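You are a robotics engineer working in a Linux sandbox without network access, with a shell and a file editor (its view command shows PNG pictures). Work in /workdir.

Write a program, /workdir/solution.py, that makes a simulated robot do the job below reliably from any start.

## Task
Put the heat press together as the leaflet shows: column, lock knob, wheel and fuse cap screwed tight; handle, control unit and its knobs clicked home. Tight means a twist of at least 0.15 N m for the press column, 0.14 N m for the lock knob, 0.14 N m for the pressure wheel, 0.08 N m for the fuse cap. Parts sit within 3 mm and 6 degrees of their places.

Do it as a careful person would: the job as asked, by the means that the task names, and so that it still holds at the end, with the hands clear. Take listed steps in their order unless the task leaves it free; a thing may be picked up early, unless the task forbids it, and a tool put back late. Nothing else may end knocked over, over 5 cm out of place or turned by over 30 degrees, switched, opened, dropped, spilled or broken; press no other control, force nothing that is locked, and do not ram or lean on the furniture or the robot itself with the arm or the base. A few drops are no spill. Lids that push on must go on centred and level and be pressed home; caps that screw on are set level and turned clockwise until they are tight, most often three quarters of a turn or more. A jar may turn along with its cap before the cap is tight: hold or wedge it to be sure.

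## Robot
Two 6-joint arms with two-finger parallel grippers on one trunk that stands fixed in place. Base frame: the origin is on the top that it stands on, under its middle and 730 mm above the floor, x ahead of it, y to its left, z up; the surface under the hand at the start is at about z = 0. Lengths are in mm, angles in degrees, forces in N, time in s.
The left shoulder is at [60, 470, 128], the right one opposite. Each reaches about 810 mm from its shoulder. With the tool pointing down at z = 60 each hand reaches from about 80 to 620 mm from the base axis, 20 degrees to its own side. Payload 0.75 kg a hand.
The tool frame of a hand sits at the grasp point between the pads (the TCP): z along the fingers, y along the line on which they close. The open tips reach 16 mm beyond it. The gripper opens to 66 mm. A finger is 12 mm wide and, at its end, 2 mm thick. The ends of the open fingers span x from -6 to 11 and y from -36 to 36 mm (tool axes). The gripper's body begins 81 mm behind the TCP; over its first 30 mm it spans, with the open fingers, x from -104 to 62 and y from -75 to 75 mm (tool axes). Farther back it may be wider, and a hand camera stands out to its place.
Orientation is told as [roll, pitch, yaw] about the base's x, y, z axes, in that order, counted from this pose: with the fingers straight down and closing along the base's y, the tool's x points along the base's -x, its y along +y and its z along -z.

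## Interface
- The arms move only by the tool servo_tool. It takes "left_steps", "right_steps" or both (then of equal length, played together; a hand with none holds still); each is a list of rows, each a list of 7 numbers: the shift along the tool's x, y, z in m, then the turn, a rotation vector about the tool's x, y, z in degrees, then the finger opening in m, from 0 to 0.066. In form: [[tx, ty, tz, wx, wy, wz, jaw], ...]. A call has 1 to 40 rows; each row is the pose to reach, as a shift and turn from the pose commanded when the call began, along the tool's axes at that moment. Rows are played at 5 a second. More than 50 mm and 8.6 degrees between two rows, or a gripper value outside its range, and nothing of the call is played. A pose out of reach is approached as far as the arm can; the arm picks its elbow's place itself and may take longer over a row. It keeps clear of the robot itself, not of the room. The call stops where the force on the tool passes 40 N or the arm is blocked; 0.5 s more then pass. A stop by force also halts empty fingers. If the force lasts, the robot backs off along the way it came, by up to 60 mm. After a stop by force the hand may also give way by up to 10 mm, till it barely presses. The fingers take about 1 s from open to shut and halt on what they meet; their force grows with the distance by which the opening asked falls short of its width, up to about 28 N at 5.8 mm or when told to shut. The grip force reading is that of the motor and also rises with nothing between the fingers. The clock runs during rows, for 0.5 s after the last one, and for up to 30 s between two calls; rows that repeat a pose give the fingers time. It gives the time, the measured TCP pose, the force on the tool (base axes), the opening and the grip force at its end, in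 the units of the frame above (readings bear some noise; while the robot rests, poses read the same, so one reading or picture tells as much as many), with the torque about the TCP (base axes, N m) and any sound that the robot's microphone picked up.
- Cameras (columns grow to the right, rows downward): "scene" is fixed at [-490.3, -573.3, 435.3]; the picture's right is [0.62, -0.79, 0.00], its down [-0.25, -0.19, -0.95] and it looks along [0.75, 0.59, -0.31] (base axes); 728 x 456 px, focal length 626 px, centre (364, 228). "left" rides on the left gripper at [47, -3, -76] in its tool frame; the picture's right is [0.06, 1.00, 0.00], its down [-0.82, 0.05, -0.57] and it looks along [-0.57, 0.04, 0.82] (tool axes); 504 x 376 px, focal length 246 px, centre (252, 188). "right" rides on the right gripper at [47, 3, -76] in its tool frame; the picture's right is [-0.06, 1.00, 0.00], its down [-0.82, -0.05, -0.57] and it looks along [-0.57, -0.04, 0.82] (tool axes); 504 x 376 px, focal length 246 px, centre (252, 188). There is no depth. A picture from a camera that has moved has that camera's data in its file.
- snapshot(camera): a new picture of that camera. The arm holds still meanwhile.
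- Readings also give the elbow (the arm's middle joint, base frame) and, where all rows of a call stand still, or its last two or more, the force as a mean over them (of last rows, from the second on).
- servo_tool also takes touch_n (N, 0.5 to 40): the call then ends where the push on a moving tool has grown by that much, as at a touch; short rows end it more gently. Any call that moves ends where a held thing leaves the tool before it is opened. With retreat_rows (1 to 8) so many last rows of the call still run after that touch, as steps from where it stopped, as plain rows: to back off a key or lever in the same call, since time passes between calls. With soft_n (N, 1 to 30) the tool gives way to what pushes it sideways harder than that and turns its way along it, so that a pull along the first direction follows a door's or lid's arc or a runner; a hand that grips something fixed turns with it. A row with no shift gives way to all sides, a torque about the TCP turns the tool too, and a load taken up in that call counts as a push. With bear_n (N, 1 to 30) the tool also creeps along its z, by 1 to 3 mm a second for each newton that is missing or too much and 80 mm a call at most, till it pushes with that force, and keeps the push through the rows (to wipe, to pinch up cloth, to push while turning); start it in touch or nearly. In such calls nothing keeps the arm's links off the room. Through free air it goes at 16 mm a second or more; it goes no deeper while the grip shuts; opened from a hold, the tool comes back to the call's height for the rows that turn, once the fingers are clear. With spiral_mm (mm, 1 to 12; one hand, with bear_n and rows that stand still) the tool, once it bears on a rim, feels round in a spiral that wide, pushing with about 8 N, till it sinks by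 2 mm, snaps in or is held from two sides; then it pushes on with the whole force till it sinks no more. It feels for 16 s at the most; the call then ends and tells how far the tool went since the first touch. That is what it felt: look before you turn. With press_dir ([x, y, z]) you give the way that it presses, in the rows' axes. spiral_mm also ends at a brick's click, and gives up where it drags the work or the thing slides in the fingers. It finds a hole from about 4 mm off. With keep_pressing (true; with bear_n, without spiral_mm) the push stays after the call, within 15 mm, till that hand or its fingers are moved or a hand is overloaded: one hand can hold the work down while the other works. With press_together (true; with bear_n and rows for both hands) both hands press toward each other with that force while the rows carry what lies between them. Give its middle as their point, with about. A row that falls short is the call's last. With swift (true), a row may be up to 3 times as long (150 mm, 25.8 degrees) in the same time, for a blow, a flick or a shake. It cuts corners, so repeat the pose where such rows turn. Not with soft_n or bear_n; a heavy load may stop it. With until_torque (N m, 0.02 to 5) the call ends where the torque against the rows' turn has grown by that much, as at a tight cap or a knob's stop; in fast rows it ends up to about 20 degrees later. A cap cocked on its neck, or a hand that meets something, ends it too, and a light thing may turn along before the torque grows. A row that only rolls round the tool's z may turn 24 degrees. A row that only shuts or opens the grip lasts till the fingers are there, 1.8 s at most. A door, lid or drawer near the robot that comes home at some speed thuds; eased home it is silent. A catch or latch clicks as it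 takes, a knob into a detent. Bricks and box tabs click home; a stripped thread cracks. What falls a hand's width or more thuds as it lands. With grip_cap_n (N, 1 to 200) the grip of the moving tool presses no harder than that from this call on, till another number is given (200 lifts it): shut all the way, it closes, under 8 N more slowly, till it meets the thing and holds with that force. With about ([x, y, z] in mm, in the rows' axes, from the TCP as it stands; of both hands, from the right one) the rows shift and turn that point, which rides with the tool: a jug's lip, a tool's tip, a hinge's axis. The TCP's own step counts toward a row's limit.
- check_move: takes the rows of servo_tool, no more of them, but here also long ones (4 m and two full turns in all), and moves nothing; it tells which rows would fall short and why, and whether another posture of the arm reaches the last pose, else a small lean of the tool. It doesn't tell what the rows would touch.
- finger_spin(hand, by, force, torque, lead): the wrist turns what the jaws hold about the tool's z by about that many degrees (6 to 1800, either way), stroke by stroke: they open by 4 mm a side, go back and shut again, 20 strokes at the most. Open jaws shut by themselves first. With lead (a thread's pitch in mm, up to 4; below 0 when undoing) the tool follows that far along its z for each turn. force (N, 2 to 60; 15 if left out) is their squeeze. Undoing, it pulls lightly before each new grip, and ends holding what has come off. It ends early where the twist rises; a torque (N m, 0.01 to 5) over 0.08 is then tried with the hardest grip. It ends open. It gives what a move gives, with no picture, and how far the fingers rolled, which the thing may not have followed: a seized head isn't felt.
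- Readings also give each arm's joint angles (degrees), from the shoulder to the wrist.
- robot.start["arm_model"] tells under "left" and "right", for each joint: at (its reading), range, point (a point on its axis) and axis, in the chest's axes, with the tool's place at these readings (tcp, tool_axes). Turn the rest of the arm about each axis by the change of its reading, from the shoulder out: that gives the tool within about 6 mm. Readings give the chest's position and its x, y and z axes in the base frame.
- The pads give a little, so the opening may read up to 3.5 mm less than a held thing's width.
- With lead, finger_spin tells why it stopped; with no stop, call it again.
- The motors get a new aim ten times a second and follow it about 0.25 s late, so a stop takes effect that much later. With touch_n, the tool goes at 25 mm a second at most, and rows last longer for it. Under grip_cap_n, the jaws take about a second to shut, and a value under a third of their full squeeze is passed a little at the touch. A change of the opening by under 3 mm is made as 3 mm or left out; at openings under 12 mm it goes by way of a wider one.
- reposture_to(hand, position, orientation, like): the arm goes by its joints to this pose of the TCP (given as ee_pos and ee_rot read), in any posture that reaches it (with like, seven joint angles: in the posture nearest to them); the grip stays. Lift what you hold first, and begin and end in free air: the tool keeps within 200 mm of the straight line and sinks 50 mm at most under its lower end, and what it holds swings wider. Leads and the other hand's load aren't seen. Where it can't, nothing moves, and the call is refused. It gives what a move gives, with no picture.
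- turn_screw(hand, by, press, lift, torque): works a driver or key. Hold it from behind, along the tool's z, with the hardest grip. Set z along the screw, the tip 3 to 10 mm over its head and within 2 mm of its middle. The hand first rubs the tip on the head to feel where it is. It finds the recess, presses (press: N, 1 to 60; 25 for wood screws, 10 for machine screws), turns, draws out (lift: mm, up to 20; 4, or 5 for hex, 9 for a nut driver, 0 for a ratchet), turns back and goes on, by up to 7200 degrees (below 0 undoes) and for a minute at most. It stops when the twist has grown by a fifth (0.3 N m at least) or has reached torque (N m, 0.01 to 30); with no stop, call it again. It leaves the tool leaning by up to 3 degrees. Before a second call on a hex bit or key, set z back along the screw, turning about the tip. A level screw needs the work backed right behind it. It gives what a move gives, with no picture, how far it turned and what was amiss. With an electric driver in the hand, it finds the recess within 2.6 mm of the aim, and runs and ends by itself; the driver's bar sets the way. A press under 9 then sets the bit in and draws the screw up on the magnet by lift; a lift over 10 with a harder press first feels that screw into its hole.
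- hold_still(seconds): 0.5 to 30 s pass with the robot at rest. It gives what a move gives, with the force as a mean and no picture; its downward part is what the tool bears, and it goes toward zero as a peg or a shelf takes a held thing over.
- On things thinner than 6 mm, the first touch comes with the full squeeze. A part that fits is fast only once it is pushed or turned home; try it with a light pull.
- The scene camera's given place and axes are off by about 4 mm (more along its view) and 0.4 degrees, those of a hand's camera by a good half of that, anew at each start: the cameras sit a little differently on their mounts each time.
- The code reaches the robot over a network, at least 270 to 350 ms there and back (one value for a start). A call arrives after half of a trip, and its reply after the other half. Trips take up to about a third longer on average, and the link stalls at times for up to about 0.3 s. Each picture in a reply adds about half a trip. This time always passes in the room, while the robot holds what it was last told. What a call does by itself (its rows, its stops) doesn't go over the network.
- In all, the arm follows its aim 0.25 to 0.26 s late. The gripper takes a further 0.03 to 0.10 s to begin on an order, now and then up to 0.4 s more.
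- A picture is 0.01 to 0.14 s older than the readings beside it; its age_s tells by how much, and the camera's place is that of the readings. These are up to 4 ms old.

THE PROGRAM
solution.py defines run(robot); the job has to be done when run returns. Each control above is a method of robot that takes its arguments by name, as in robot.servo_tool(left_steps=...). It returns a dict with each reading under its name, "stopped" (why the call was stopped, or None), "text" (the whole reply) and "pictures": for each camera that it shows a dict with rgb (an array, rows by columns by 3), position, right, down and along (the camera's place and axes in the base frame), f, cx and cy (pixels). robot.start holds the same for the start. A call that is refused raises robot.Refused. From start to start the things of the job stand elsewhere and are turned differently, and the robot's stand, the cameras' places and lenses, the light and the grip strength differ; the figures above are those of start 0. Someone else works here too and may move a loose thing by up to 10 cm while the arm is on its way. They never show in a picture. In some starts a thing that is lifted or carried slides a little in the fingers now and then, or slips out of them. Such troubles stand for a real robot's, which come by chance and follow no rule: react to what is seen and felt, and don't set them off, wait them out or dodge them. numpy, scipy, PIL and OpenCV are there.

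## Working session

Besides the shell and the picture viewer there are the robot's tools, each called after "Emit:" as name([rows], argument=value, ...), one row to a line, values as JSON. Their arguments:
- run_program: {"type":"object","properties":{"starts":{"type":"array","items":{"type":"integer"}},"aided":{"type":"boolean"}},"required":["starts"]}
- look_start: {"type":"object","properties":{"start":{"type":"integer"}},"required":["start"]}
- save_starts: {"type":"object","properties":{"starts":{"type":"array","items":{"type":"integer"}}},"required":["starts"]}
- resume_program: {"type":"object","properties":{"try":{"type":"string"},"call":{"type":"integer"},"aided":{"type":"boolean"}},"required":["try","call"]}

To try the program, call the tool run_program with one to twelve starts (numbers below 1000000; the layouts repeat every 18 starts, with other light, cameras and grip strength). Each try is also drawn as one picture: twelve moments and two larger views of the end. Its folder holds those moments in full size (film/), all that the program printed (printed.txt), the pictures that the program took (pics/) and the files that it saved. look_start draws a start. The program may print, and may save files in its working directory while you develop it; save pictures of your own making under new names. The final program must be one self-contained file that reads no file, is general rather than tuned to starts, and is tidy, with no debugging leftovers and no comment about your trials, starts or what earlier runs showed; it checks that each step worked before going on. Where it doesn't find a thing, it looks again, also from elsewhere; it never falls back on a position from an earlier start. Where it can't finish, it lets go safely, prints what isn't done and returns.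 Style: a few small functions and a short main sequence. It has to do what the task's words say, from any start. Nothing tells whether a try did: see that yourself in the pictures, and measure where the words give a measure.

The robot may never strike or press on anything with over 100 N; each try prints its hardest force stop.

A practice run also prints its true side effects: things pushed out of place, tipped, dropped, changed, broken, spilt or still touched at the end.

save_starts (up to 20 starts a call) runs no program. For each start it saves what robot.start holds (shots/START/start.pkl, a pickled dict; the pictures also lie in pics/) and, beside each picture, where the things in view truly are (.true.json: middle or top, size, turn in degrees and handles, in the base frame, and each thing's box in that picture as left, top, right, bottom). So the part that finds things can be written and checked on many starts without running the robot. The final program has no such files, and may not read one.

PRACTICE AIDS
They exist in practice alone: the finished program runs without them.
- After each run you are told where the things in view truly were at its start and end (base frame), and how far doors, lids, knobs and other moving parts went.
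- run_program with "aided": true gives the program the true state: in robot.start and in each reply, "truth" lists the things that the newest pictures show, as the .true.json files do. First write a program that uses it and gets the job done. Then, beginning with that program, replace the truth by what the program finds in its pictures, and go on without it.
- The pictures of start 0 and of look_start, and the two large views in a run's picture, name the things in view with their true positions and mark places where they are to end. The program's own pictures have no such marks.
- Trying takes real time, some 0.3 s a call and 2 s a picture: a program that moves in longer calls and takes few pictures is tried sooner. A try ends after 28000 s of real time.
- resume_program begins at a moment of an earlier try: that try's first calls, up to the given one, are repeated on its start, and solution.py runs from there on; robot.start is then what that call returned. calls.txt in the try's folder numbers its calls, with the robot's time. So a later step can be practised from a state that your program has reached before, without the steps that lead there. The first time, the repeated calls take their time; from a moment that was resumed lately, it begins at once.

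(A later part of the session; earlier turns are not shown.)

```bash
cd /workdir; cat src/e_hand.py src/f_scene.py
```

```text
# ---------------------------------------------------------------- the hands

PAD_POINT = np.array([4., 0., 9.])      # where the fingers hold a part, in the tool's frame
FINGERTIP = np.array([6., 0., 15.])
# An arm's errors: six joint offsets, then the twists of its shoulder and of its camera's mount.
ERROR_SIGMAS = np.array([.6, .6, .6, 3, 2, 3, 4, 4, 3, .6, .6, .3, 1.8, 1.8, 3.2, .2, .2, .2])
DRIFT_SIGMAS = np.r_[np.zeros(6), .4, .4, .15, np.zeros(9)]     # from one posture to the next
# By how much friction keeps each joint behind its command.
JOINT_LAG = np.array([.15, .4, .2, .2, .26, .25])
LAG_BY_SAG = np.array([0, .5, .5, .3, .1, 0])
JOINT_GIVE = np.array([1.33, .216, .252, 2.7, 1.55, 5.5])       # degrees for a N m


class Trouble(Exception):
    """A step did not go as planned."""


def picture_pose(picture):
    u, _, v = np.linalg.svd(np.column_stack([picture[k] for k in ("right", "down", "along")]))
    return pose(picture["position"], u @ v)


class Hand:
    """One arm, steered by its joints. Poses that it takes and gives are true ones, not readings."""

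    def __init__(self, robot, side):
        self.robot, self.side, self.jaw, self.command = robot, side, 66., None
        self.errors, self.clicks, self.shunned = np.zeros(18), 0, []
        self.other = self.load = self.grasp = self.source = None
        self.given_mount = inverse(read_pose(robot.start, side)) \
            @ picture_pose(robot.start["pictures"][side])
        self.read(robot.start)

    @property
    def mount(self):
        return self.given_mount @ from_twist(self.errors[12:])

    @property
    def footing(self):
        return pose(SHOULDER[self.side]) @ from_twist(self.errors[6:12]) @ pose(-SHOULDER[self.side])

    @property
    def tool(self):
        return self.frames(self.q)[-1]

    @property
    def clicked(self):
        return self.clicks > 0

    def grips(self, part, grasp):
        return -4 < self.width - part.span(grasp) < 1.5

    def frames(self, q):
        return self.footing @ joint_frames(self.side, q + self.errors[:6])

    def posture(self, tool):
        return joint_angles(self.side, inverse(self.footing) @ tool) - self.errors[:6]

    def error_jacobian(self, q, frame):
        """The twist of a frame that rides on the camera, for a unit of each of the arm's errors."""
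        frames, sign, zero = self.frames(q), SIGN[self.side], np.zeros((3, 3))
        camera = frames[-1] @ self.mount
        joints = [sign * frames[k, :3, 2] if k in (0, 3, 5) else frames[k, :3, 1] for k in range(6)]
        axes = np.vstack([joints, zero, np.eye(3), zero, camera[:3, :3].T])
        pivots = np.vstack([frames[:6, :3, 3], [frames[0, :3, 3]] * 6, [camera[:3, 3]] * 6])
        slides = np.vstack([zero, zero, np.eye(3), zero, camera[:3, :3].T, zero])
        slides += np.cross(axes, frame[:3, 3] - pivots) * RAD
        return np.c_[slides @ frame[:3, :3], axes @ frame[:3, :3]].T

    def read(self, reply):
        self.q = joint_angles(self.side, read_pose(reply, self.side))
        self.width, self.angles = reply[self.side + "_width"], list(reply[self.side + "_joint angles"])
        self.force = np.array(reply[self.side + "_wrist_force"])
        self.torque = np.array(reply[self.side + "_torque"])
        self.listen(reply)

    def listen(self, reply):
        sounds = reply["text"].partition("heard:")[2].partition("\n")[0]
        self.clicks += sounds.count("snap") - sounds.count("pop")

    def call(self, control, **arguments):
        try:
            reply = control(**arguments)
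        except self.robot.Refused as refusal:
            raise Trouble(f"a move of the {self.side} hand was refused") from refusal
        self.read(reply)
        return reply

    def look(self):
        reply = self.robot.snapshot(camera=self.side)
        self.listen(reply)
        return View(self, reply["pictures"][self.side])

    def levers(self, q, point):
        """How far a point of the tool moves for a degree of each joint."""
        frame = pose(apply(self.frames(q)[-1], point))
        return self.error_jacobian(q, frame)[:3, :6].T

    def give(self, q, point):
        """How far the joints give under a newton that pulls a point of the tool down."""
        return -JOINT_GIVE * self.levers(q, point)[:, 2] / RAD / 1000

    def aim(self, q, motion):
        """The command under which the joints come to rest at q, moving in the given directions."""
        upper, fore = np.sin((q[1] + UPPER_ARM_BEND) * RAD), np.sin((q[1] + q[2]) * RAD)
        sag = np.array([0, 1.1 * upper + .65 * fore, .42 * fore, 0, 0, 0])
        if self.load:
            sag += self.load.weight * self.give(q, PAD_POINT)
        return q - sag + (JOINT_LAG + LAG_BY_SAG * np.abs(sag)) * np.sign(motion)

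    def take_command(self):
        """Makes the commanded pose known by commanding the present one anew."""
        command = self.aim(self.q, 0)
        tool = joint_frames(self.side, command)[-1]
        angles = Rotation.from_matrix((tool @ TOOL_DOWN)[:3, :3]).as_euler("xyz", degrees=True)
        self.call(self.robot.reposture_to, hand=self.side, position=tool[:3, 3].tolist(),
                  orientation=angles.tolist(), like=self.angles)
        self.command = command

    def steps(self, rows, jaw):
        """Joint commands as the robot takes them: as steps of the tool from the last command."""
        back = inverse(joint_frames(self.side, self.command)[-1])
        twists = [to_twist(back @ joint_frames(self.side, q)[-1]) for q in rows]
        for before, twist in zip(twists, twists[1:]):       # a turn counts on beyond half a circle
            twist[3:] -= 360 * unit(twist[3:]) * (norm(twist[3:] - before[3:]) > 180)
        return {self.side + "_steps": [np.r_[t[:3] / 1000, t[3:], jaw / 1000].tolist() for t in twists]}

    def allows(self, tools, jaw):
        """Whether the robot would let the hand go to these poses, near as they are to its own body."""
        if self.command is None:
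            self.take_command()
        rows = [self.posture(tool) for tool in tools]
        rows = self.between(self.command, rows[0], 150) + rows[1:]
        return "fall short" not in self.robot.check_move(**self.steps(rows, jaw))["text"]

    def play(self, commands, **options):
        """Plays joint commands, split into rows that are short enough. Tells why it stopped."""
        if self.command is None:
            self.take_command()
        rows = [self.command]
        for command in commands:
            rows += self.between(rows[-1], command, 48) or [command]
        for first in range(1, len(rows), 40):
            batch = rows[first:first + 40]
            reply = self.call(self.robot.servo_tool, **self.steps(batch, self.jaw), **options)
            if reply["stopped"] or "out of reach" in reply["text"]:
                self.other.command = None       # a stop resets the commands of both arms
                self.take_command()
                return reply["stopped"] or "out of reach"
            self.command = batch[-1]
        played(self, rows)  #D
        return None

    def follow(self, postures, rest=3, bear=0.):
        """Moves through the postures, taking up each joint's friction and bearing down by some N."""
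        path = np.array([self.q, *postures])
        motions = np.diff(path, axis=0) * (np.ptp(path, axis=0) > .03)
        commands = [self.aim(q, motion) + bear * self.give(q, PAD_POINT)
                    for q, motion in zip(path, [motions[0], *motions])]
        return self.play(commands + commands[-1:] * rest)

    def line(self, tool, pace=10.):
        """Moves the tool in a straight line, by pace mm a row."""
        start = self.tool
        twist = to_twist(inverse(start) @ tool)
        count = int(max(norm(twist[:3]) / pace, norm(twist[3:]) / 7)) + 1
        return self.follow([self.posture(start @ from_twist(twist * k / count))
                            for k in range(1, count + 1)])

    def between(self, start, goal, pace=42.):
        """Postures a row apart that turn all joints evenly from the start to the goal."""
        frames = [joint_frames(self.side, q)[-1] for q in np.linspace(start, goal, 5)]
        steps = 4 * np.array([to_twist(inverse(a) @ b) for a, b in zip(frames, frames[1:])])
        degrees = pace / (2.2 if np.array_equal(start[:5], goal[:5]) else 5.8)
        count = max(norm(steps[:, :3], axis=1).max() / pace, norm(steps[:, 3:], axis=1).max() / degrees)
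        return list(np.linspace(start, goal, int(np.ceil(count - 1e-6)) + 1)[1:])

    def lowered(self, q, depth):
        """The posture in which the shoulder alone has taken the tool down by so much."""
        return q - np.eye(6)[1] * depth / self.levers(q, PAD_POINT)[1, 2]

    def dip(self, depth):
        """Lowers the tool by the shoulder alone, with 10 N at most; the other joints stay as they are."""
        goal, most = self.lowered(self.q, depth), 10 * self.give(self.q, PAD_POINT)[1]
        self.follow(np.linspace(self.q, goal, 3 + int(abs(depth) / 2))[1:], rest=2)
        for _ in range(3):
            short = (goal - self.q)[1] * np.sign(depth)
            more = min(short, most - (self.command - self.aim(self.q, depth))[1] * np.sign(depth))
            if more > .12:
                self.play([self.command + np.eye(6)[1] * more * np.sign(depth)] * 3)

    def settle(self, target, point, tolerance):
        """Nudges the wrist till a dip would bring a point of the tool down on the target."""
        for _ in range(8):
            levers = self.levers(self.q, point)
            slant = (np.eye(3) - np.outer(UP, levers[1] / levers[1, 2]))[:, :2]
            levers, miss = levers @ slant, (apply(self.tool, point) - target) @ slant
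            settling(miss, _, tolerance)  #D
            if norm(miss) < tolerance:
                return
            if norm(miss) > 3:
                self.line(shift(*-miss) @ self.tool)
                continue
            eager = levers * np.array([.002, 0, .002, 1, 1, 0])[:, None]
            motion = eager @ np.linalg.solve(levers.T @ eager + .01 * np.eye(2), -miss)
            motion *= np.abs(motion) * norm(levers, axis=1) > .15
            goal = self.q + motion
            if self.play([self.aim(goal, motion)] * 4 + [self.aim(goal, 0)]):
                return

    def hover(self, tool, height, point, tolerance):
        """Goes to where a dip by about the height will bring the tool to this pose."""
        with suppress(Trouble):     # the commanded pose drifts a little from call to call
            self.take_command()
        above = self.frames(self.lowered(self.posture(tool), -height))[-1]
        miss = apply(above, point) - apply(self.tool, point)
        if max(norm(miss[:2]) / 3, abs(miss[2]) / 3, norm(rotation_vector(inverse(above) @ self.tool))) > 1:
            self.line(above, pace=5)
        if (sunk := (above - self.tool)[2, 3]) > 3:
            self.dip(-sunk)
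        self.settle(apply(tool, point), point, tolerance)

    def seek(self):
        """Feels round in a spiral, bearing down lightly, and follows the load into any hole that it finds."""
        self.take_command()
        self.play([self.command] * 10, bear_n=2, spiral_mm=5, press_dir=(-self.tool[2, :3]).tolist())
        self.take_command()

    def push(self, point, bottom, most):
        """Presses a point of the tool straight down, as hard as it takes, till it snaps or is at the bottom."""
        start, force = self.tool, -4 * UP
        miss = apply(start, point) - bottom
        while miss[2] > 0 and -force[2] <= most and not self.clicked:
            q = self.posture(pose(bottom + miss[2] * UP - apply(start, point)) @ start)
            levers = self.levers(q, point)
            give = JOINT_GIVE[:, None] * levers / RAD / 1000
            goal = self.aim(q, -give[:, 2].round(3)) + give @ force
            if self.play([*np.linspace(self.command, goal, 4)[1:], goal, goal]):
                break
            before, miss = miss[2], apply(self.tool, point) - bottom
            P("   push", force, self.force, miss)  #D
            aside = .92 * force[:2] - .6 * np.linalg.solve((levers.T @ give)[:2, :2], miss[:2])
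            limit = 4 - .6 * force[2] * norm(start[:2, 2])      # a leaning wrist gives way sideways
            force = np.r_[np.clip(aside, -limit, limit), force[2] - 3 * (before - miss[2] < .7)]
        self.play(np.linspace(self.command, self.aim(self.q, 0), 5)[1:])

    def set_jaw(self, opening, **options):
        self.jaw = float(np.clip(opening, 0, 66))
        self.play([self.aim(self.q, 0)] * 5, **options)


# ---------------------------------------------------------------- where things are

SIGHT_SIGMAS = (.25, .25, .4, .2, .2, .15)


class Scene:
    """The parts' poses and the arms' errors, kept together in one Kalman filter."""

    def __init__(self, robot):
        self.hands = left, right = [Hand(robot, side) for side in SIGN]
        left.other, right.other = right, left
        self.poses, self.fixtures, self.fitted = {}, [(ROOM, np.eye(4))], [BASE]
        self.in_stand, self.fast = {part for part in PARTS if part.stand}, set()
        self.tried = {part: [] for part in PARTS}       # the poses at which it has been sought in vain
        self.slots = {hand: 18 * k + np.arange(18) for k, hand in enumerate(self.hands)}
        self.slots.update({part: 36 + 6 * k + np.arange(6) for k, part in enumerate(PARTS)})
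        self.covariance = np.diag(np.r_[ERROR_SIGMAS, ERROR_SIGMAS, np.zeros(6 * len(PARTS))] ** 2)

    def shape(self, part):
        return part.shape + list(part.stand) * (part in self.in_stand)

    def placed(self, but=None):
        return self.fixtures + [(self.shape(part), frame)
                                for part, frame in self.poses.items() if part is not but]

    def loosen(self, thing, covariance):
        self.covariance[np.ix_(self.slots[thing], self.slots[thing])] += covariance

    def put(self, part, frame, sigmas):
        """Takes a part to be at a pose, whatever was known of it before."""
        self.poses[part] = frame
        self.covariance[self.slots[part]] = self.covariance[:, self.slots[part]] = 0
        self.loosen(part, spread(sigmas, frame))

    def shake(self, parts, pivot, sigmas):
        """Allows for the parts having slid and turned about the pivot as one."""
        effect = np.zeros((len(self.covariance), 3))
        for part in parts:
            frame = self.poses[part]
            moves = np.vstack([np.eye(6)[:2], np.r_[np.cross(UP, frame[:3, 3] - pivot) * RAD, UP]])
            effect[self.slots[part]] = (moves @ np.kron(np.eye(2), frame[:3, :3])).T * sigmas
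        self.covariance += effect @ effect.T

    def disturb(self):
        """After a touch the press may have slid on the table, and its arm swung on the column."""
        self.shake(self.fitted, self.poses[BASE][:3, 3], (1.5, 1.5, .7))
        if ARM in self.fitted:
            swinging = [part for part in (HEAD, SPRING, ARM, WHEEL, ROD, GRIP) if part in self.fitted]
            self.shake(swinging, self.poses[COLUMN][:3, 3], (.2, .2, 3))
            self.shake([HEAD], self.poses[HEAD][:3, 3], (.3, .3, 3))
        elif HEAD in self.fitted:
            self.shake([HEAD], self.poses[HEAD][:3, 3], (1.5, 1.5, 1))

    def seat(self, part):
        """Where a part belongs, going by where the parts that carry it are now."""
        frame = self.poses[part.carrier] @ part.seat
        place, along = frame[:3, 3], frame[:3, 0]
        if part is ARM:
            column, post = (apply(self.poses[each], each.top - 15 * UP)[:2] for each in (COLUMN, HEAD))
            along = unit(column - post)
            place = np.r_[column - ARM_HOLE[0] * along, place[2]]
        return pose(place) @ turn(z=heading(along))

    def miss(self, part):
        """The twist from a part's seat to where it is."""
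        frame = inverse(self.seat(part)) @ self.poses[part]
        spin = turn(z=-heading(frame[:3, 0])) if part.turns > 4 else \
            max(part.spins, key=lambda spin: np.trace(frame @ spin))
        return to_twist(frame @ spin)

    def correct(self, jacobian, doubt, guess, result):
        """Spreads what a fit found over all that is estimated."""
        gain = np.linalg.solve(doubt, jacobian @ self.covariance).T
        step = gain @ to_twist(inverse(guess) @ result.pose)
        left = np.linalg.inv(np.linalg.inv(doubt) + result.information)
        self.covariance -= gain @ (doubt - left) @ gain.T
        self.covariance = (self.covariance + self.covariance.T) / 2
        for hand in self.hands:
            hand.errors = hand.errors + step[self.slots[hand]]
        for part, frame in self.poses.items():
            self.poses[part] = frame @ from_twist(step[self.slots[part]])

    def sight_fingers(self, view):
        """Fixes the camera's place on the gripper from where the picture shows the fingertips."""
        hand, tool = view.hand, view.tool
        view.hidden[:] = 1
        view.hidden[90:215, 100:-100] = 0
        jacobian = np.zeros((6, len(self.covariance)))
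        jacobian[:, self.slots[hand][12:]] = -hand.error_jacobian(view.q, tool)[:, 12:]
        doubt = jacobian @ self.covariance @ jacobian.T + spread((.3, .3, .4, .2, .2, .2))
        fingers = [finger(side, view.opening) for side in (1, -1)]
        result = max((fit(view, fingers, pose(depth * view.camera[:3, 2]) @ tool, doubt) for depth in range(-8, 9, 4)),
                     key=lambda each: each.quality)
        if result.quality > .8:
            self.correct(jacobian, doubt, tool, result)
        view.hidden = view.finger_mask()

    def sight(self, view, part, learn=True):
        """Looks for a part near where it should be and, if it is there, learns from that."""
        hand, guess = view.hand, self.poses[part]
        jacobian = np.zeros((6, len(self.covariance)))
        jacobian[:, self.slots[part]] = np.eye(6)
        jacobian[:, self.slots[hand]] = -hand.error_jacobian(view.q, guess)
        eye = (inverse(guess) @ view.camera)[:3, 3]
        depth = np.r_[eye * norm(eye) * .6 / (view.focal * max(part.size[0], 20)), 0, 0, 0]
        doubt = jacobian @ self.covariance @ jacobian.T + spread(SIGHT_SIGMAS) + np.outer(depth, depth)
        others = self.placed(but=part)
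        if hand.load:
            others.append((hand.load.shape, view.tool @ hand.grasp))
        result = fit(view, self.shape(part), guess, doubt, others)
        if part is SPRING:      # its coils leave gaps in the outline
            result.quality *= 1.25 if abs(guess[2, 2]) > .5 else 1.5
        if result.good and learn:
            self.correct(jacobian, doubt, guess, result)
        if learn: seen(self, view, part, guess, result)  #D
        return result
```

```bash
cd /workdir; cat src/g_plan.py src/c_parts.py
```

```text
# ---------------------------------------------------------------- keeping clear

BLOCKED = 1000.
GRAZING = 150.
# What it costs to come within so many cells of a thing and so many mm below its top.
MARGINS, DEPTHS, MARGIN_COSTS = (0, 0, 1, 3, 7), np.c_[[13, 0, 0, 0, 0]], np.array([BLOCKED, GRAZING, 30, 5, 1.5])
OWN_SPACE = [(at[:2], 118, 155) for at in SHOULDER.values()] + [(np.zeros(2), 85, 900)]
PARKED = {side: shift(300, at[1], 260) @ TOOL_DOWN for side, at in SHOULDER.items()}


class Relief:
    """How high things stand on each cell of 2 mm, and within a few margins round it."""

    def __init__(self, scene, but=None):
        self.heights = np.zeros((900, 550), np.float32)
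        hulls = [apply(frame, solid.corners) for shape, frame in scene.placed(but) for solid in shape]
        for hull in sorted(hulls, key=lambda hull: hull[:, 2].max()):
            outline, top = cv2.convexHull(self.cells(hull)), hull[:, 2].max()
            cv2.fillConvexPoly(self.heights, outline, top)
            if top > 80 and cv2.contourArea(outline) < 25:      # a spike could slip between points
                cv2.polylines(self.heights, [outline], True, top, 3)
        self.layers = np.array([
            cv2.dilate(self.heights, cv2.getStructuringElement(cv2.MORPH_ELLIPSE, (2 * k + 1,) * 2))
            for k in MARGINS])

    @staticmethod
    def cells(points):
        return np.clip((points[:, :2] + (200, 900)) / 2, 0, (549, 899)).round().astype(np.int32)

    def under(self, points):
        x, y = self.cells(points).T
        return self.heights[y, x]

    def cost(self, points):
        """Nothing for points in the open, BLOCKED and more if any is deep in a thing."""
        x, y = self.cells(points).T
        inside = (self.layers[:, y, x] > points[:, 2] + DEPTHS).sum(1)
        return MARGIN_COSTS @ ((inside > 0) + inside / 20)


def lattice(*axes):
    return np.array(list(product(*axes)), float)


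GRIPPER_BODY = np.vstack([
    lattice(np.linspace(-32, 32, 7), np.linspace(-78, 78, 16), (-76, -95, -112)),
    lattice(np.linspace(-110, -40, 8), np.linspace(-28, 28, 6), (-74, -100, -140)),
    lattice(np.linspace(36, 70, 4), np.linspace(-22, 22, 5), (-62, -85, -105)),
    lattice(np.linspace(-38, 38, 5), np.linspace(-38, 38, 5), range(-130, -231, -20))])
FOREARM_BODY = lattice((-28, 28), np.linspace(-28, 28, 4), range(0, 281, 20))
ELBOW_BODY = lattice([-130], (-45, 45), [310])


@cache
def hand_points(*openings):
    """Points all over the hand, in the tool's frame, with the fingers at each of the openings."""
    x, y, z, opening = lattice(np.linspace(0, 1, 5), (0, .5, 1), (0, .08, .17, .3, .45, .6, .8, 1), openings).T
    blade = np.c_[-3 - 23 * z + x * (14 + 38 * z), opening / 2 + 7 * z + y * (2 + 28 * z), 15 - 78 * z]
    return np.vstack([blade, blade * (1, -1, 1), GRIPPER_BODY])


def arm_points(hand, q, points):
    """Where points of the hand, and the links behind it, are in a posture."""
    frames = hand.frames(q)
    return np.vstack([apply(frames[-1], points), apply(frames[2], FOREARM_BODY), apply(frames[1], ELBOW_BODY)])


def crowding(points, margin=0):
    """How far points reach into the space that the robot may keep free round its feet and its mast."""
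    return max(((radius + margin - norm(points[:, :2] - at, axis=1)) * (points[:, 2] < height)).max(initial=0)
               for at, radius, height in OWN_SPACE)


def raised(hand, q, height):
    """The posture with the hand so much higher, and drawn in if the arm is too short for that."""
    frames = joint_frames(hand.side, q)
    wrist = frames[4, :3, 3] - SHOULDER[hand.side]
    top = min(wrist[2] + height, max(wrist[2], 520))
    share = min(np.sqrt(max(585, norm(wrist)) ** 2 - top ** 2) / norm(wrist[:2]), 1)
    return np.clip(joint_angles(hand.side, pose(np.r_[share * wrist[:2], top] - wrist) @ frames[-1]), *JOINT_RANGE)


def swing(scene, hand, tool):
    """Swings the hand to a pose, raised and turned into the open on the way as far as things call for."""
    relief, goal, points = Relief(scene), hand.posture(tool), hand_points(max(hand.width, hand.jaw))
    if hand.load:
        points = np.vstack([points, apply(hand.grasp, hand.load.cloud)])

    def risk(start, end):
        swept = [arm_points(hand, q, points) for q in hand.between(start, end, 15)]
        return sum(relief.cost(each) + .05 * relief.cost(each - 15 * UP) + crowding(each) for each in swept)

    def ways_out(q):
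        for height in (0, 30, 70, 120, 190, 280):
            top = raised(hand, q, height)
            turned = np.r_[np.clip(top[0], 10, 60), top[1:]]
            yield (cost := risk(q, top) + height / 50), [q, top]
            if turned[0] != top[0]:
                yield cost + risk(top, turned) + 2, [q, top, turned]
            if cost > GRAZING and height > 30:
                low, aslant = raised(hand, q, 30), (top + turned) / 2
                yield risk(q, low) + risk(low, aslant) + height / 50, [q, low, aslant]

    routes = [(up + down, out, back) for (up, out), (down, back) in product(ways_out(hand.q), ways_out(goal))]
    least = np.inf
    for cost, out, back in sorted(routes, key=lambda route: route[0]):
        if cost < least and cost + (crossing := risk(out[-1], back[-1])) < least:
            least, danger, stops = cost + crossing, crossing, out + back[::-1]
    if least > 100: P("   travel risk", least, danger)  #D
    if danger > BLOCKED or not within_range(goal):
        hand.shunned += [hand.q, goal]
        raise Trouble(f"the {hand.side} hand has no free way")
    scene.loosen(hand, np.diag(DRIFT_SIGMAS ** 2))
    if stop := hand.follow([q for leg in zip(stops, stops[1:]) for q in hand.between(*leg)] or [goal]):
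        if "left the tool" not in stop:
            hand.shunned.append(goal)
        raise Trouble(f"the {hand.side} hand was stopped on its way")


def park(scene, hand):
    if norm((hand.tool - PARKED[hand.side])[:3, 3]) > 50:
        swing(scene, hand, PARKED[hand.side])


def travel(scene, hand, tool):
    """Takes one hand to a pose, once the other is out of its way."""
    park(scene, hand.other)
    swing(scene, hand, tool)


# ---------------------------------------------------------------- choosing grasps and views

DETOUR_COST = 70.
SIGHT_LINE = rotation((0, -17, 0))[:, 2]


@dataclass(order=True)
class Plan:
    """A hand, a part's pose in its tool frame, and the part's poses where it is taken and left."""
    cost: float
    hand: Hand = field(compare=False)
    grasp: np.ndarray = field(compare=False)
    source: np.ndarray = field(compare=False)
    goal: np.ndarray = field(compare=False, default=None)
    checks: tuple = field(compare=False, default=())        # what the robot has yet to agree to


def best_of(plans):
    """The cheapest plan that the robot agrees to."""
    usable = sorted(plan for plan in plans if plan.cost < BLOCKED)
    return next((plan for plan in usable if all(check() for check in plan.checks)), Plan(np.inf, None, None, None))


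def grasps(part, leans):
    """A part's poses in the frame of a tool that leans from its axis, each with what speaks against it."""
    sides = (0, 90) if part is HEAD else (0, 180) if part.turns == 1 else (0,)
    offsets = (0, -25, 25) if part.long and part is not HEAD else (0,)
    middle = 25 * (part is ARM)     # held far from the column, the arm tips and jams on it
    for offset, side, lean in product(offsets, sides, leans):
        height = part.top[2] / 2 if part in KNOBS and abs(lean) > 120 else part.hold + 2 * abs(np.sin(lean * RAD))
        tool = shift(middle + offset, 0, height) @ turn(z=side) @ turn(y=-lean) @ TOOL_DOWN @ pose(-PAD_POINT)
        yield inverse(tool), 6 * abs(offset)


def headroom(part, frame):
    """How far the hand must rise from its grip to be clear of a part."""
    return apply(frame, part.corners)[:, 2].max() - apply(frame, part.hold * UP)[2] + 25


def stance_cost(hand, relief, tool, points, rise):
    """How awkward it is for the hand to come down to a pose from so far above it."""
    if tool[2, 2] > .1 or abs(tool[2, 1]) > .45 or not comfortable(low := hand.posture(tool)):
        return np.inf
    high = hand.posture(shift(z=rise) @ tool)
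    if not comfortable(high) or np.abs(high - low).max() > 60:
        return np.inf
    body = np.vstack([arm_points(hand, low, points), arm_points(hand, high, points[:0])])
    by_mast = low[0] > 70 and relief.cost(arm_points(hand, raised(hand, low, 180), points)) > GRAZING
    setbacks = by_mast + sum(np.abs(high - q).max() < 25 for q in hand.shunned)
    return (relief.cost(body) + crowding(body) / 3 + angle_between(tool[:3, 2], -UP) / 2 + 50 * setbacks
            + 100 * abs(tool[2, 1]) + abs(low[3]) / 8 + abs(low[5]) / 30 + max(55 - high[2], 0) / 2)


def stances(scene, relief, part, frame, rise=0, cants=(0,)):
    """For each hand and grasp, the best few ways round to handle a part at this pose."""
    rise = max(rise, headroom(part, frame))
    spins = [spin @ shift(z=part.hold) @ turn(x=cant) @ shift(z=-part.hold) for spin in part.spins for cant in cants]
    endwise = [(pose(PAD_POINT) @ turn(x=x) @ pose(-part.top / 2), 60) for x in (90, -90) if part.size.max() < 50]

    def allowed(hand, tool, opening):
        nearest = min((at - tool[:2, 3] for at, _, _ in OWN_SPACE), key=norm)
        tools = [shift(*5 * unit(nearest), z) @ tool for z in (rise, rise / 2, -3)]
        return not crowding(apply(tool, hand_points(66)), 15) or hand.allows(tools, opening)

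    def stance(hand, grasp, drawback, spun):
        tool, opening = spun @ inverse(grasp), part.opening(grasp)
        cost = stance_cost(hand, relief, tool, hand_points(opening, part.span(grasp) + 4), rise) + drawback
        return Plan(cost, hand, grasp, spun, checks=(cache(partial(allowed, hand, tool, opening)),))

    return [sorted(stance(hand, *each, frame @ spin) for spin in spins)[:4]
            for hand in scene.hands for each in (*grasps(part, range(-140, 141, 10)), *endwise)]


def link(takes, leaves, care):
    """The best move between two poses, from their stances; care weighs the second one."""
    return best_of(Plan(take.cost + care * leave.cost, take.hand, take.grasp, take.source, leave.source,
                        take.checks + leave.checks)
                   for ways in zip(takes, leaves) for take, leave in product(*ways))


def attitudes(part):
    """The ways in which a part may rest on a level surface, upright first."""
    sides = [turn(y=90)] if part.turns > 4 else [turn(x=90), turn(x=-90)][:3 - part.turns]
    lying = [side @ pose(-part.top / 2) for side in sides]
    return [np.eye(4)] + [shift(z=-apply(each, part.corners)[:, 2].min()) @ each for each in lying]


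def resting_places(relief, part, frame):
    """Free level places for a part, upright or lying as it does, that are nearest to both arms."""
    spots = sorted(lattice(range(100, 480, 15), range(-270, 271, 15), [0]),
                   key=lambda spot: max(norm(spot - at) for at in SHOULDER.values()) + max(170 - norm(spot), 0))
    rests = [(np.eye(4), yaw) for yaw in range(0, 360 // part.turns, 30)]
    if frame[2, 2] < .5:
        lying = max(attitudes(part), key=lambda attitude: attitude[2, :3] @ frame[2, :3])
        rests += [(lying, yaw) for yaw in range(0, 360, 60)]
    for attitude, yaw in rests:
        reaches, taken = np.ptp(apply(attitude, part.corners), axis=0)[:2] / 2 + 12, []
        footprint = lattice(*(np.linspace(-reach, reach, int(reach)) for reach in reaches), [0])
        for spot in spots:
            if len(taken) < 4 and all(norm(spot - other) > 70 for other in taken):
                ground = relief.under(apply(pose(spot) @ turn(z=yaw), footprint))
                if np.ptp(ground) < 1 and ground[0] < 15:
                    taken.append(spot)
                    yield pose(spot + ground[0] * UP) @ turn(z=yaw) @ attitude


def plan_move(scene, part):
    """The next move of a part, and whether that ends at its seat rather than at a change of grip."""
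    relief = Relief(scene, but=part)
    takes = stances(scene, relief, part, scene.poses[part], cants=(0, -7, 7) if part is PLATEN else (0,))
    fits = stances(scene, relief, part, shift(z=part.rest) @ scene.seat(part), part.entry - part.rest + 18)
    best = direct = link(takes, fits, 2)
    if direct.cost > DETOUR_COST + 40:
        for place in resting_places(relief, part, scene.poses[part]):
            rests = stances(scene, relief, part, place)
            detour = link(takes, rests, 1)
            detour.cost += link(rests, fits, 2).cost + DETOUR_COST
            best = min(best, detour)
    if best.cost > BLOCKED:
        del scene.poses[part]       # it may have been mistaken
        raise Trouble(f"neither hand can take the {part.name} to its place")
    return best, best is direct


def plan_strokes(scene, part):
    """The hand, grasp and run of headings that allow the longest clockwise stroke on a part."""
    plans, relief, axis = [], Relief(scene, but=part), pose(scene.seat(part)[:3, 3])
    for hand, (grasp, _) in product(scene.hands, grasps(part, range(0, 50, 10))):
        points = hand_points(part.opening(grasp))
        headings = heading(axis[:3, 3] - SHOULDER[hand.side]) + np.arange(161, -162, -7)
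        for free, run in groupby(headings, lambda angle: GRAZING > stance_cost(
                hand, relief, axis @ turn(z=angle) @ inverse(grasp), points, headroom(part, axis))):
            run = list(run)
            plans.append((free * len(run) / (20 + angle_between(grasp[:3, 2], -UP)), hand, grasp, run))
    merit, *plan = max(plans, key=lambda plan: plan[0])
    if not merit:
        raise Trouble(f"neither hand can turn the {part.name}")
    return plan


def plan_press(scene, part):
    """The hand and the pose in which its closed fingertips stand best on top of a part."""
    relief, points = Relief(scene, but=part), hand_points(0)
    spot = (20, 18 * (CAP in scene.fitted), 47) if part is UNIT else part.top
    top = pose(apply(scene.seat(part), spot))
    tools = [top @ turn(z=angle) @ turn(y=-lean) @ TOOL_DOWN @ pose(-FINGERTIP)
             for angle, lean in product(range(0, 360, 15), range(0, 60, 10))]
    plan = min(Plan(stance_cost(hand, relief, tool, points, part.rest + 25), hand, None, tool)
               for hand, tool in product(scene.hands, tools))
    if plan.cost > BLOCKED:
        raise Trouble(f"neither hand can press the {part.name}")
    return plan.hand, plan.source


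def facing(hand, target, distance, lean, spin, roll=0):
    """The tool's pose in which its camera has the target in view, in front of the fingers."""
    return (pose(target) @ turn(z=heading(target - SHOULDER[hand.side])) @ turn(y=-lean) @ turn(x=roll)
            @ turn(z=spin) @ TOOL_DOWN @ pose(-hand.mount[:3, 3] - distance * SIGHT_LINE))


def viewpoints(scene, target, distance):
    """Stances from which a hand's camera sees the target from different sides, the handiest first."""
    plans, relief, points = [], Relief(scene), hand_points(66)
    for hand, lean, spin, roll in product(scene.hands, (-40, -20, 0, 20, 40, 55), range(-150, 151, 30), (0, 20)):
        tool = facing(hand, target, distance, lean, spin, roll * SIGN[hand.side])
        sunk = apply(tool, points) - 15 * UP
        cost = stance_cost(hand, relief, tool, points, 0) + relief.cost(sunk) + 10 * crowding(sunk) + roll
        plans.append(Plan(cost + np.abs(hand.posture(tool) - hand.q).sum() / 12, hand, None, tool))
    used = []
    for plan in sorted(plans):
        along = plan.source[:3, :3] @ SIGHT_LINE
        if plan.cost < GRAZING + 30 and all(angle_between(along, other) > 20 for other in used):
            used.append(along)
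            yield plan.hand, plan.source


# ---------------------------------------------------------------- the kit

@dataclass(eq=False)
class Part:
    """A part stands on z = 0 of its own frame and is gripped across its y."""
    name: str
    shape: list
    carrier: "Part" = None      # the part that gives it its place
    seat: np.ndarray = None     # that place, in the carrier's frame
    entry: float = 0.           # how far above the seat it meets the carrier
    rest: float = 0.            # how far above the seat it is first let go
    width: float = 0.           # between the fingers
    hold: float = 0.            # height of the grip
    weight: float = 0.          # N
    squeeze: float = 200.       # N that the grip may have
    turns: int = 24             # in how many ways round its z it looks the same
    reversible: bool = False    # whether it is the same end for end
    pitch: float = 0.           # of its thread
    twist: float = 0.           # N m that make it tight
    pressed: bool = False
    stand: tuple = ()           # the wooden block that it comes in

    def __post_init__(self):
        self.corners = np.vstack([solid.corners for solid in self.shape])
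        self.size = np.ptp(self.corners, axis=0)
        self.long = self.size[0] > 60
        self.top = UP * self.corners[:, 2].max()
        edges = np.vstack([solid.edges for solid in self.shape])
        points = np.linspace(edges[:, :3], edges[:, 3:6], 30).reshape(-1, 3)
        self.cloud = points[np.unique(points // 6, axis=0, return_index=True)[1]]
        self.bearers = [self.carrier, *self.carrier.bearers] if self.carrier else []
        self.spins = [turn(z=360 * k / self.turns) for k in range(self.turns)]
        self.upended = pose(self.top) @ turn(y=180)
        self.spins += [self.upended @ spin for spin in self.spins if self.reversible]

    def span(self, grasp):
        """How wide it is between the fingers, at this pose in the tool's frame."""
        return self.size[2] if abs(grasp[1, 2]) > .5 else self.width

    def opening(self, grasp):
        return min(self.span(grasp) + 10, 66)

    def matches(self, frame, others):
        """How many of the other poses put it in about the same place as this one."""
        return sum(norm(apply(frame - other, self.top / 2)) < 6 + self.size.max() / 4 for other in others)


def bore(diameter, z=0.):
    return drum("hole", diameter, z - .05, z)


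def dial(colour, x):
    return [drum(colour, 30.9, 46.6, 46.65, (x, 0)), drum("white", 25.1, 46.6, 46.7, (x, 0)),
            drum("metal", 5.9, 46.6, 56.5, (x, 0))]


ARM_OUTLINE = np.array([(75, 14.2), (66, 20), (-66, 20), (-75, 14.2)])
ARROW = np.array([(46.7, 0), (32.4, 8.2), (32.4, -8.2)])
BOSS, POST, SOCKET = (-40, 65), (-40, -45), (78.6, -10)
ARM_HOLE = np.array([55., 0, 0])        # for the column
COLUMN_SHOULDER = 27.       # how far above its seat the press arm meets the column's full width

BASE = Part("base", [
    box("teal", 239.1, 209.2, 6.5, 12.4), drum("teal", 41.8, 12.4, 44.4, BOSS),
    drum("hole", 14.7, 44.4, 44.45, BOSS), box("teal", 69.2, 39.3, 12.4, 42.5, POST),
    box("metal", 49, 22.4, 42.5, 48.2, POST), *rim("black", 63.2, 117.5, 3, 12.4, 20, SOCKET)],
    turns=1)
COLUMN = Part("press column", [
    drum("mirror", 14, 0, 12), drum("mirror", 23.7, 12, 115), drum("mirror", 23.7, 115, 116.5, top=21),
    drum("black", 21, 116.5, 116.55), drum("mirror", 7.8, 116.5, 131.2)],
    BASE, shift(*BOSS, 33.4), entry=11, rest=8, width=24, hold=100, weight=1.6, pitch=2, twist=.15,
    stand=(box("wood", 40.3, 40.3, -2, 11.8),))
TUBE = Part("spacer tube", [drum("black", 34.9, .5, 78.5)],
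            COLUMN, shift(z=11.6), entry=119, width=35, hold=62, weight=.9, reversible=True)
PLATEN = Part("lower platen", [
    box("mirror", 119.2, 55.5, .5, 15.85), box("metal", 119.2, 55.5, 15.85, 15.9),
    *rim("metal", 119.2, 55.5, 2.6, 15.9, 18.5),
    *(box("black", .05, 50.3, 15.9, 18.45, (x, 0)) for x in (-56.97, 56.97))],
    BASE, shift(*POST, 40.3), entry=8.5, width=56, hold=12, weight=1.3, turns=2)
PAD = Part("silicone pad", [box("red", 112.9, 48.9, .7, 10.8)],
           BASE, shift(*POST, 56), entry=3.5, width=49, hold=12, weight=.5, squeeze=8, turns=2)
HEAD = Part("heater head", [
    box("black", 114, 53.9, .7, 4), box("black", 111.7, 50.2, 4, 29), box("mirror", 12, 12, 29, 82),
    drum("mirror", 7, 82, 96.7), prism("yellow", ARROW, 29, 29.05), prism("yellow", -ARROW, 29, 29.05)],
    BASE, shift(*POST, 68), entry=8, width=12, hold=66, weight=1.6, turns=2)
SPRING = Part("coil spring", [drum("gold", 23.9, .7, 23)],
              HEAD, shift(z=30), entry=67, width=24, hold=14, reversible=True)
ARM = Part("press arm", [
    prism("teal", np.vstack([ARM_OUTLINE, -ARM_OUTLINE]), .5, 26), drum("hole", 10.1, 26, 26.05),
    drum("hole", 24.3, 26, 26.05, (55, 0)), box("hole", 12.4, 12.4, 26, 26.05, (-55, 0))],
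    BASE, shift(-40, 10, 124) @ turn(z=90), entry=41, width=40, hold=14, weight=1.4, turns=1)
WHEEL = Part("pressure wheel", [drum("orange", 18, 0, 7), drum("orange", 45.2, 7, 20.8), bore(7.5)],
             ARM, shift(-55, 0, 26), entry=15, rest=5, width=46, hold=15, pitch=1.25, twist=.14)
LOCK = Part("lock knob", [
    drum("black", 18, 0, 7.5), drum("black", 31.5, 7.5, 19.8), drum("black", 28.2, 19.8, 21.9)],
    ARM, shift(55, 0, 26.5), entry=15, rest=7.5, width=32, hold=15, pitch=1.25, twist=.14)
ROD = Part("handle rod", [drum("mirror", 9.8, 0, 84.5)],
           ARM, shift(z=8), entry=18, rest=1, width=10, hold=66, pressed=True, reversible=True,
           stand=(box("wood", 30.2, 30.2, 0, 20.4),))
GRIP = Part("handle grip", [
    drum("black", 23.9, 0, 20), drum("black", 23.9, 20, 39, top=26.7), drum("black", 26.7, 39, 43.5, top=26.1),
    drum("black", 26.1, 43.5, 45.7, top=20.5), bore(9.5)],
    ROD, shift(z=65), entry=20, rest=1, width=24, hold=17, pressed=True)
UNIT = Part("control unit", [
    box("white", 110.4, 56.3, .5, 46.6), *dial("red", -36), *dial("blue", 2),
    drum("gold", 13.4, 46.6, 52, (38.1, 0)), drum("hole", 7.8, 52, 52.05, (38.1, 0))],
    BASE, shift(*SOCKET, 13) @ turn(z=90), entry=7.5, rest=1, width=56, hold=32, weight=1.4,
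    turns=1, pressed=True)
FUSE = Part("fuse", [drum("mirror", 6, 0, 32)],
            UNIT, shift(38.1, 0, 22), entry=30, rest=24.5, width=6, hold=28, pressed=True,
            reversible=True, stand=(box("wood", 24.2, 24.2, 0, 12.4),))
TIME_KNOB = Part("time knob", [drum("blue", 21.5, .6, 15.4), bore(6.4, .6)],
                 UNIT, shift(2, 0, 47), entry=10, rest=1, width=22, hold=11, pressed=True)
HEAT_KNOB = Part("heat knob", [drum("red", 21.5, .6, 15.4), bore(6.4, .6)],
                 UNIT, shift(-36, 0, 47), entry=10, rest=1, width=22, hold=11, pressed=True)
CAP = Part("fuse cap", [drum("black", 20.4, .6, 13.4)],
           UNIT, shift(38.1, 0, 47), entry=6.5, rest=2, width=21, hold=10.5, pitch=1.25, twist=.08)
LEAFLET_ORDER = [COLUMN, TUBE, PLATEN, PAD, HEAD, SPRING, ARM, WHEEL, LOCK, ROD, GRIP, UNIT, FUSE,
                 TIME_KNOB, HEAT_KNOB, CAP]
KNOBS = [WHEEL, LOCK, TIME_KNOB, HEAT_KNOB, CAP]
TRAYS = [Part("tray", [box("pale", 320, 260, 0, 5), *rim("white", 320, 260, 3, 5, 13)], turns=2)
         for _ in range(2)]
PARTS = [BASE, *LEAFLET_ORDER, *TRAYS]

# What the hands keep away from: the wall, the robot's own mast and feet, the leaflet and the trays' rims.
ROOM = [box("pale", 1200, 100, 0, 900, (300, -675)), drum("black", 110, 0, 700)] + [
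    drum("black", diameter, 0, height, at[:2])
    for at in SHOULDER.values() for diameter, height in ((220, 30), (130, 150))]
LEAFLET = [box("pale", 24, 500, 0, 34 * (k + 1), (531 + 24 * k, 0)) for k in range(8)]
TRAY_GUARD = rim("white", 320, 260, 3, 13, 18)
```

```bash
cd /workdir; grep -n -B45 'TROUBLE 1467' runs/048_start1405/out.txt | cut -c1-180 | head -90; ls runs/048_start1405 runs/048_start1405/film; tail -5 runs/048_start1405/calls.txt | cut -c1-200
```

```text
751-   travel risk 275.1009365583619 208.6988730078612
752- 1407 load fuse cap q0.62 n28 d[ 0.1  0.1  0.  -0.  -0.6 -0. ]
753- 1407 see base q0.00 n0 d[0. 0. 0. 0. 0. 0.] err [-1.9  1.  -0.5] tilt 0/0.2
754- 1407 see control unit q0.66 n134 d[ 0.2 -0.3 -0.8  0.1  0.1  0. ] err [-1.3  2.  -0.6] tilt 0/0.2
755-   settle 1.9 0.8 0.3
756-   dipped to 6.4/-1.5 [-0.14 -0.13  6.36]
757-   peck 0 stuck at 6.4 [-0.17 -0.08  8.38] [-3.2  8.5 14.6]
758-   SLID 0.6551724137931034 0.8333333333333334
759- 1414 load fuse cap q0.83 n29 d[ 0.6  0.1  0.3 -0.  -1.5 -0. ]
760- 1414 see base q0.56 n8 d[ 0.1 -0.2  0.   0.   0.   0.1] err [-1.9  1.  -0.5] tilt 0/0.2
761- 1414 see control unit q0.59 n132 d[-0.1 -0.2 -0.4  0.   0.2  0.1] err [-1.3  2.  -0.6] tilt 0/0.1
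762-   settle 1.0 0.6
763-   [1420 servo_tool t=3037.2] the left tool went since the first touch: [-3.0, -5.4, -0.2]
764-   dipped to 7.0/0.4 [-3.22 -6.58  7.01]
765-   peck 1 stuck at 7.0 [-3.25 -6.53  9.03] [-0.2 -0.5  0.1]
766- 1424 load fuse cap q0.81 n26 d[ 0.1  0.   0.  -0.1 -0.3 -0. ]
767- 1424 see base q0.60 n49 d[-0.1 -0.2  0.2  0.   0.   0. ] err [-1.8  1.  -0.5] tilt 0/0.2
768- 1424 see control unit q0.65 n128 d[ 0.  -0.2 -0.4  0.1  0.1  0. ] err [-1.3  2.  -0.6] tilt 0/0.1
769-   settle 1.1 0.6
770-   [1432 servo_tool t=3071.2] the left tool went since the first touch: [-5.5, -9.4, -1.1]
771-   dipped to 5.7/1.0 [-6.34 -9.93  5.71]
772-   peck 2 stuck at 5.7 [-8.37 -9.87  7.73] [ 0.2 -0.8 -0.4]
773- 1436 load fuse cap q0.82 n27 d[ 0.   0.   0.  -0.1 -0.1 -0. ]
774- 1436 see base q0.69 n58 d[-0.3 -0.   0.2 -0.  -0.   0. ] err [-1.8  1.  -0.5] tilt 0/0.2
775- 1436 see control unit q0.71 n118 d[0.2 0.  0.  0.  0.2 0. ] err [-1.3  1.9 -0.7] tilt 0/0.1
776-   settle 1.5 0.6
777-   [1442 servo_tool t=3102.8] the left tool went since the first touch: [-9.0, -9.1, -1.0]
778-   dipped to 5.7/-0.3 [ -9.41 -10.7    5.72]
779-   peck 3 stuck at 5.7 [-9.45 -8.65  7.74] [-0.1 -0.5 -0.6]
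780- 1445 load fuse cap q0.83 n28 d[ 0. -0. -0. -0. -0. -0.]
781- 1445 see base q0.64 n69 d[-0.  -0.1  0.1  0.   0.   0.1] err [-1.8  1.  -0.5] tilt 0/0.2
782- 1445 see control unit q0.67 n122 d[-0.1 -0.2 -0.3  0.1  0.   0. ] err [-1.3  1.9 -0.7] tilt 0/0.1
783-   settle 0.8 0.5
784-   [1452 servo_tool t=3136.1] the left tool went since the first touch: [-7.3, -2.9, 0.1]
785-   dipped to 7.0/-0.3 [-7.48 -3.2   7.05]
786-   peck 4 stuck at 7.0 [-5.52 -3.15  9.07] [ 0.3 -0.8  0.2]
787- 1455 load fuse cap q0.86 n28 d[-0.   0.  -0.  -0.1  0.  -0. ]
788- 1455 see base q0.72 n52 d[-0.2 -0.1  0.1  0.  -0.   0.1] err [-1.8  1.  -0.5] tilt 0/0.2
789- 1455 see control unit q0.69 n128 d[-0.  -0.1 -0.2  0.   0.1 -0. ] err [-1.3  1.9 -0.7] tilt 0/0.1
790-   settle 1.0 1.0 0.6
791-   [1463 servo_tool t=3170.9] the left tool went since the first touch: [-4.5, -5.8, -1.3]
792-   dipped to 5.5/1.0 [-5.83 -6.17  5.54]
793-   peck 5 stuck at 5.5 [-5.87 -8.12  7.56] [ 0.1 -0.3 -0.7]
794-!!!!! TROUBLE 1466 the fuse cap does not go into its place
795-   travel risk 2977.316382264451 2925.655675605208
796:!!!!! TROUBLE 1467 the left hand has no free way
runs/048_start1405:
calls.txt
ck
film
film.png
o
out.txt
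pics
plays.txt
printed.txt
solution.py
survey.pkl

runs/048_start1405/film:
00_0s.png
01_60s.png
02_164s.png
03_320s.png
04_498s.png
05_770s.png
06_1059s.png
07_1307s.png
08_1610s.png
09_2202s.png
10_2706s.png
11_3184s.png
1465 3174.4 s servo_tool
1466 3175.9 s servo_tool
1467 3178.4 s servo_tool
1468 3181.4 s servo_tool
1469 3184.3 s servo_tool
```

```bash
cd /workdir; cat src/a_geom.py; cat dev/e12.py; cat dev/mk.sh
```

```text
"""Puts the heat press together in the order of its leaflet.

Lengths are in mm and angles in degrees; a pose is a 4 x 4 matrix. Every part is found in the
hand cameras' pictures by fitting its outline, and the same fits correct the arms' readings.
"""
from contextlib import suppress
from dataclasses import dataclass, field
from functools import cache, partial
from itertools import chain, groupby, islice, product, starmap
from operator import itemgetter

import cv2
import numpy as np
from scipy.spatial.transform import Rotation

# ---------------------------------------------------------------- poses

RAD = np.pi / 180
UP = np.array([0., 0., 1.])
norm = np.linalg.norm


def rotation(vector):
    return cv2.Rodrigues(np.asarray(vector, float) * RAD)[0]


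def rotation_vector(matrix):
    return Rotation.from_matrix(matrix[:3, :3]).as_rotvec(degrees=True)


def pose(place=(0, 0, 0), axes=np.eye(3)):
    result = np.eye(4)
    result[:3, :3], result[:3, 3] = axes, place
    return result


def shift(x=0., y=0., z=0.):
    return pose((x, y, z))


def turn(x=0., y=0., z=0.):
    return pose(axes=rotation((x, y, z)))


def inverse(frame):
    return pose(-frame[:3, :3].T @ frame[:3, 3], frame[:3, :3].T)


def apply(frame, points):
    return np.asarray(points) @ frame[:3, :3].T + frame[:3, 3]


def from_twist(twist):
    return pose(twist[:3], rotation(twist[3:]))


def to_twist(frame):
    return np.r_[frame[:3, 3], rotation_vector(frame)]


def unit(vectors):
    return vectors / (norm(vectors, axis=-1, keepdims=True) + 1e-12)


def heading(vector):
    return np.arctan2(vector[1], vector[0]) / RAD


def angle_between(a, b):
    return np.arccos(np.clip(unit(a) @ unit(b), -1, 1)) / RAD


def spread(sigmas, frame=np.eye(4)):
    """Covariance of a twist of the frame, from deviations along and about the outer axes."""
    axes = np.kron(np.eye(2), frame[:3, :3])
    return axes.T @ np.diag(np.square(sigmas, dtype=float)) @ axes


# ---------------------------------------------------------------- kinematics

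UPPER_ARM, UPPER_ARM_BEND, FOREARM, WRIST_TO_TCP = 305.85, 11.23, 300., 199.8
# The joints are kept off their stops, the straight elbow and the straight wrist.
JOINT_RANGE = np.array([[-170, -100, 20, -120, 8, -173], [170, 68, 176, 120, 125, 173]])
SIGN = {"left": -1, "right": 1}
SHOULDER = {side: np.array([60., -470. * sign, 128.]) for side, sign in SIGN.items()}
TOOL_DOWN = turn(y=180)


def joint_frames(side, q):
    """The frames behind the six joints, and the tool's."""
    sign = SIGN[side]
    waist = pose(SHOULDER[side]) @ turn(z=sign * q[0])
    upper = waist @ turn(y=q[1] + UPPER_ARM_BEND)
    fore = upper @ shift(z=UPPER_ARM) @ turn(y=q[2] - UPPER_ARM_BEND)
    roll = fore @ shift(z=FOREARM) @ turn(z=sign * q[3])
    pitch = roll @ turn(y=q[4])
    spin = pitch @ turn(z=sign * q[5])
    return np.array([waist, upper, fore, roll, pitch, spin, spin @ shift(z=WRIST_TO_TCP)])


def joint_angles(side, tool):
    """The elbow-up posture for a tool pose; the elbow comes out straight if it is too far."""
    wrist = tool[:3, 3] - WRIST_TO_TCP * tool[:3, 2] - SHOULDER[side]
    span = norm(wrist)
    lean = np.arctan2(np.hypot(*wrist[:2]), wrist[2]) / RAD
    lift, drop = (np.arccos(np.clip((a * a + span * span - b * b) / (2 * a * span), -1, 1)) / RAD
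                  for a, b in ((UPPER_ARM, FOREARM), (FOREARM, UPPER_ARM)))
    m = (rotation(UP * heading(wrist)) @ rotation((0, lean + drop, 0))).T @ tool[:3, :3]
    sign = SIGN[side]
    return np.array([sign * heading(wrist), lean - lift - UPPER_ARM_BEND,
                     lift + drop + UPPER_ARM_BEND, sign * heading(m[:, 2]),
                     np.arccos(min(m[2, 2], 1)) / RAD, sign * heading((-m[2, 0], m[2, 1]))])


def within_range(q, margin=0):
    return bool(np.all(q > JOINT_RANGE[0] + margin) and np.all(q < JOINT_RANGE[1] - margin))


def comfortable(q):
    return within_range(q, np.array([7, 5, 15, 7, 7, 7]))


def read_pose(reply, side):
    axes = Rotation.from_euler("xyz", reply[side + "_ee_rot"], degrees=True).as_matrix()
    return pose(reply[side + "_ee_pos"], axes) @ TOOL_DOWN


RESUME=None
def guarded(f,*a):
    try: f(*a); return True
    except Exception:
        import traceback; P(traceback.format_exc()[-900:])
def run(robot):
    robot,scene=begin(robot,RESUME); t0=_time.time()
    if not RESUME:
        if not guarded(find_all,scene): return
        for h in scene.hands: P(h.errors)
        checkpoint(scene,'found')
    bad=False
    for part in LEAFLET_ORDER:
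        if part in scene.fitted or bad and PARTS.index(part)<PARTS.index(UNIT): continue
        if not guarded(persist,scene,install,part):
            P('!!!!! GAVE UP',part.name)
            if PARTS.index(part)>=PARTS.index(UNIT) or not guarded(persist,scene,back_off): break
            bad=True; continue
        if part in (LOCK,CAP) and LOCK in scene.fitted and not guarded(persist,scene,square_head): P('!!!!! GAVE UP squaring')
        checkpoint(scene,part.name+' real %d cpu %d'%(_time.time()-t0,_time.process_time()))
    else: P('ALL DONE')
    guarded(persist,scene,back_off); import resource; P("RSS",resource.getrusage(0).ru_maxrss//1024)
#!/bin/bash
# usage: dev/mk.sh [dev files...]  -> solution.py = src/* + hooks + files ; always refreshes dev/lib.py (src + hooks)
cd /workdir; cat src/*.py dev/hooks.py > dev/lib.py; cat dev/lib.py "$@" > solution.py; python3 -m py_compile solution.py
```

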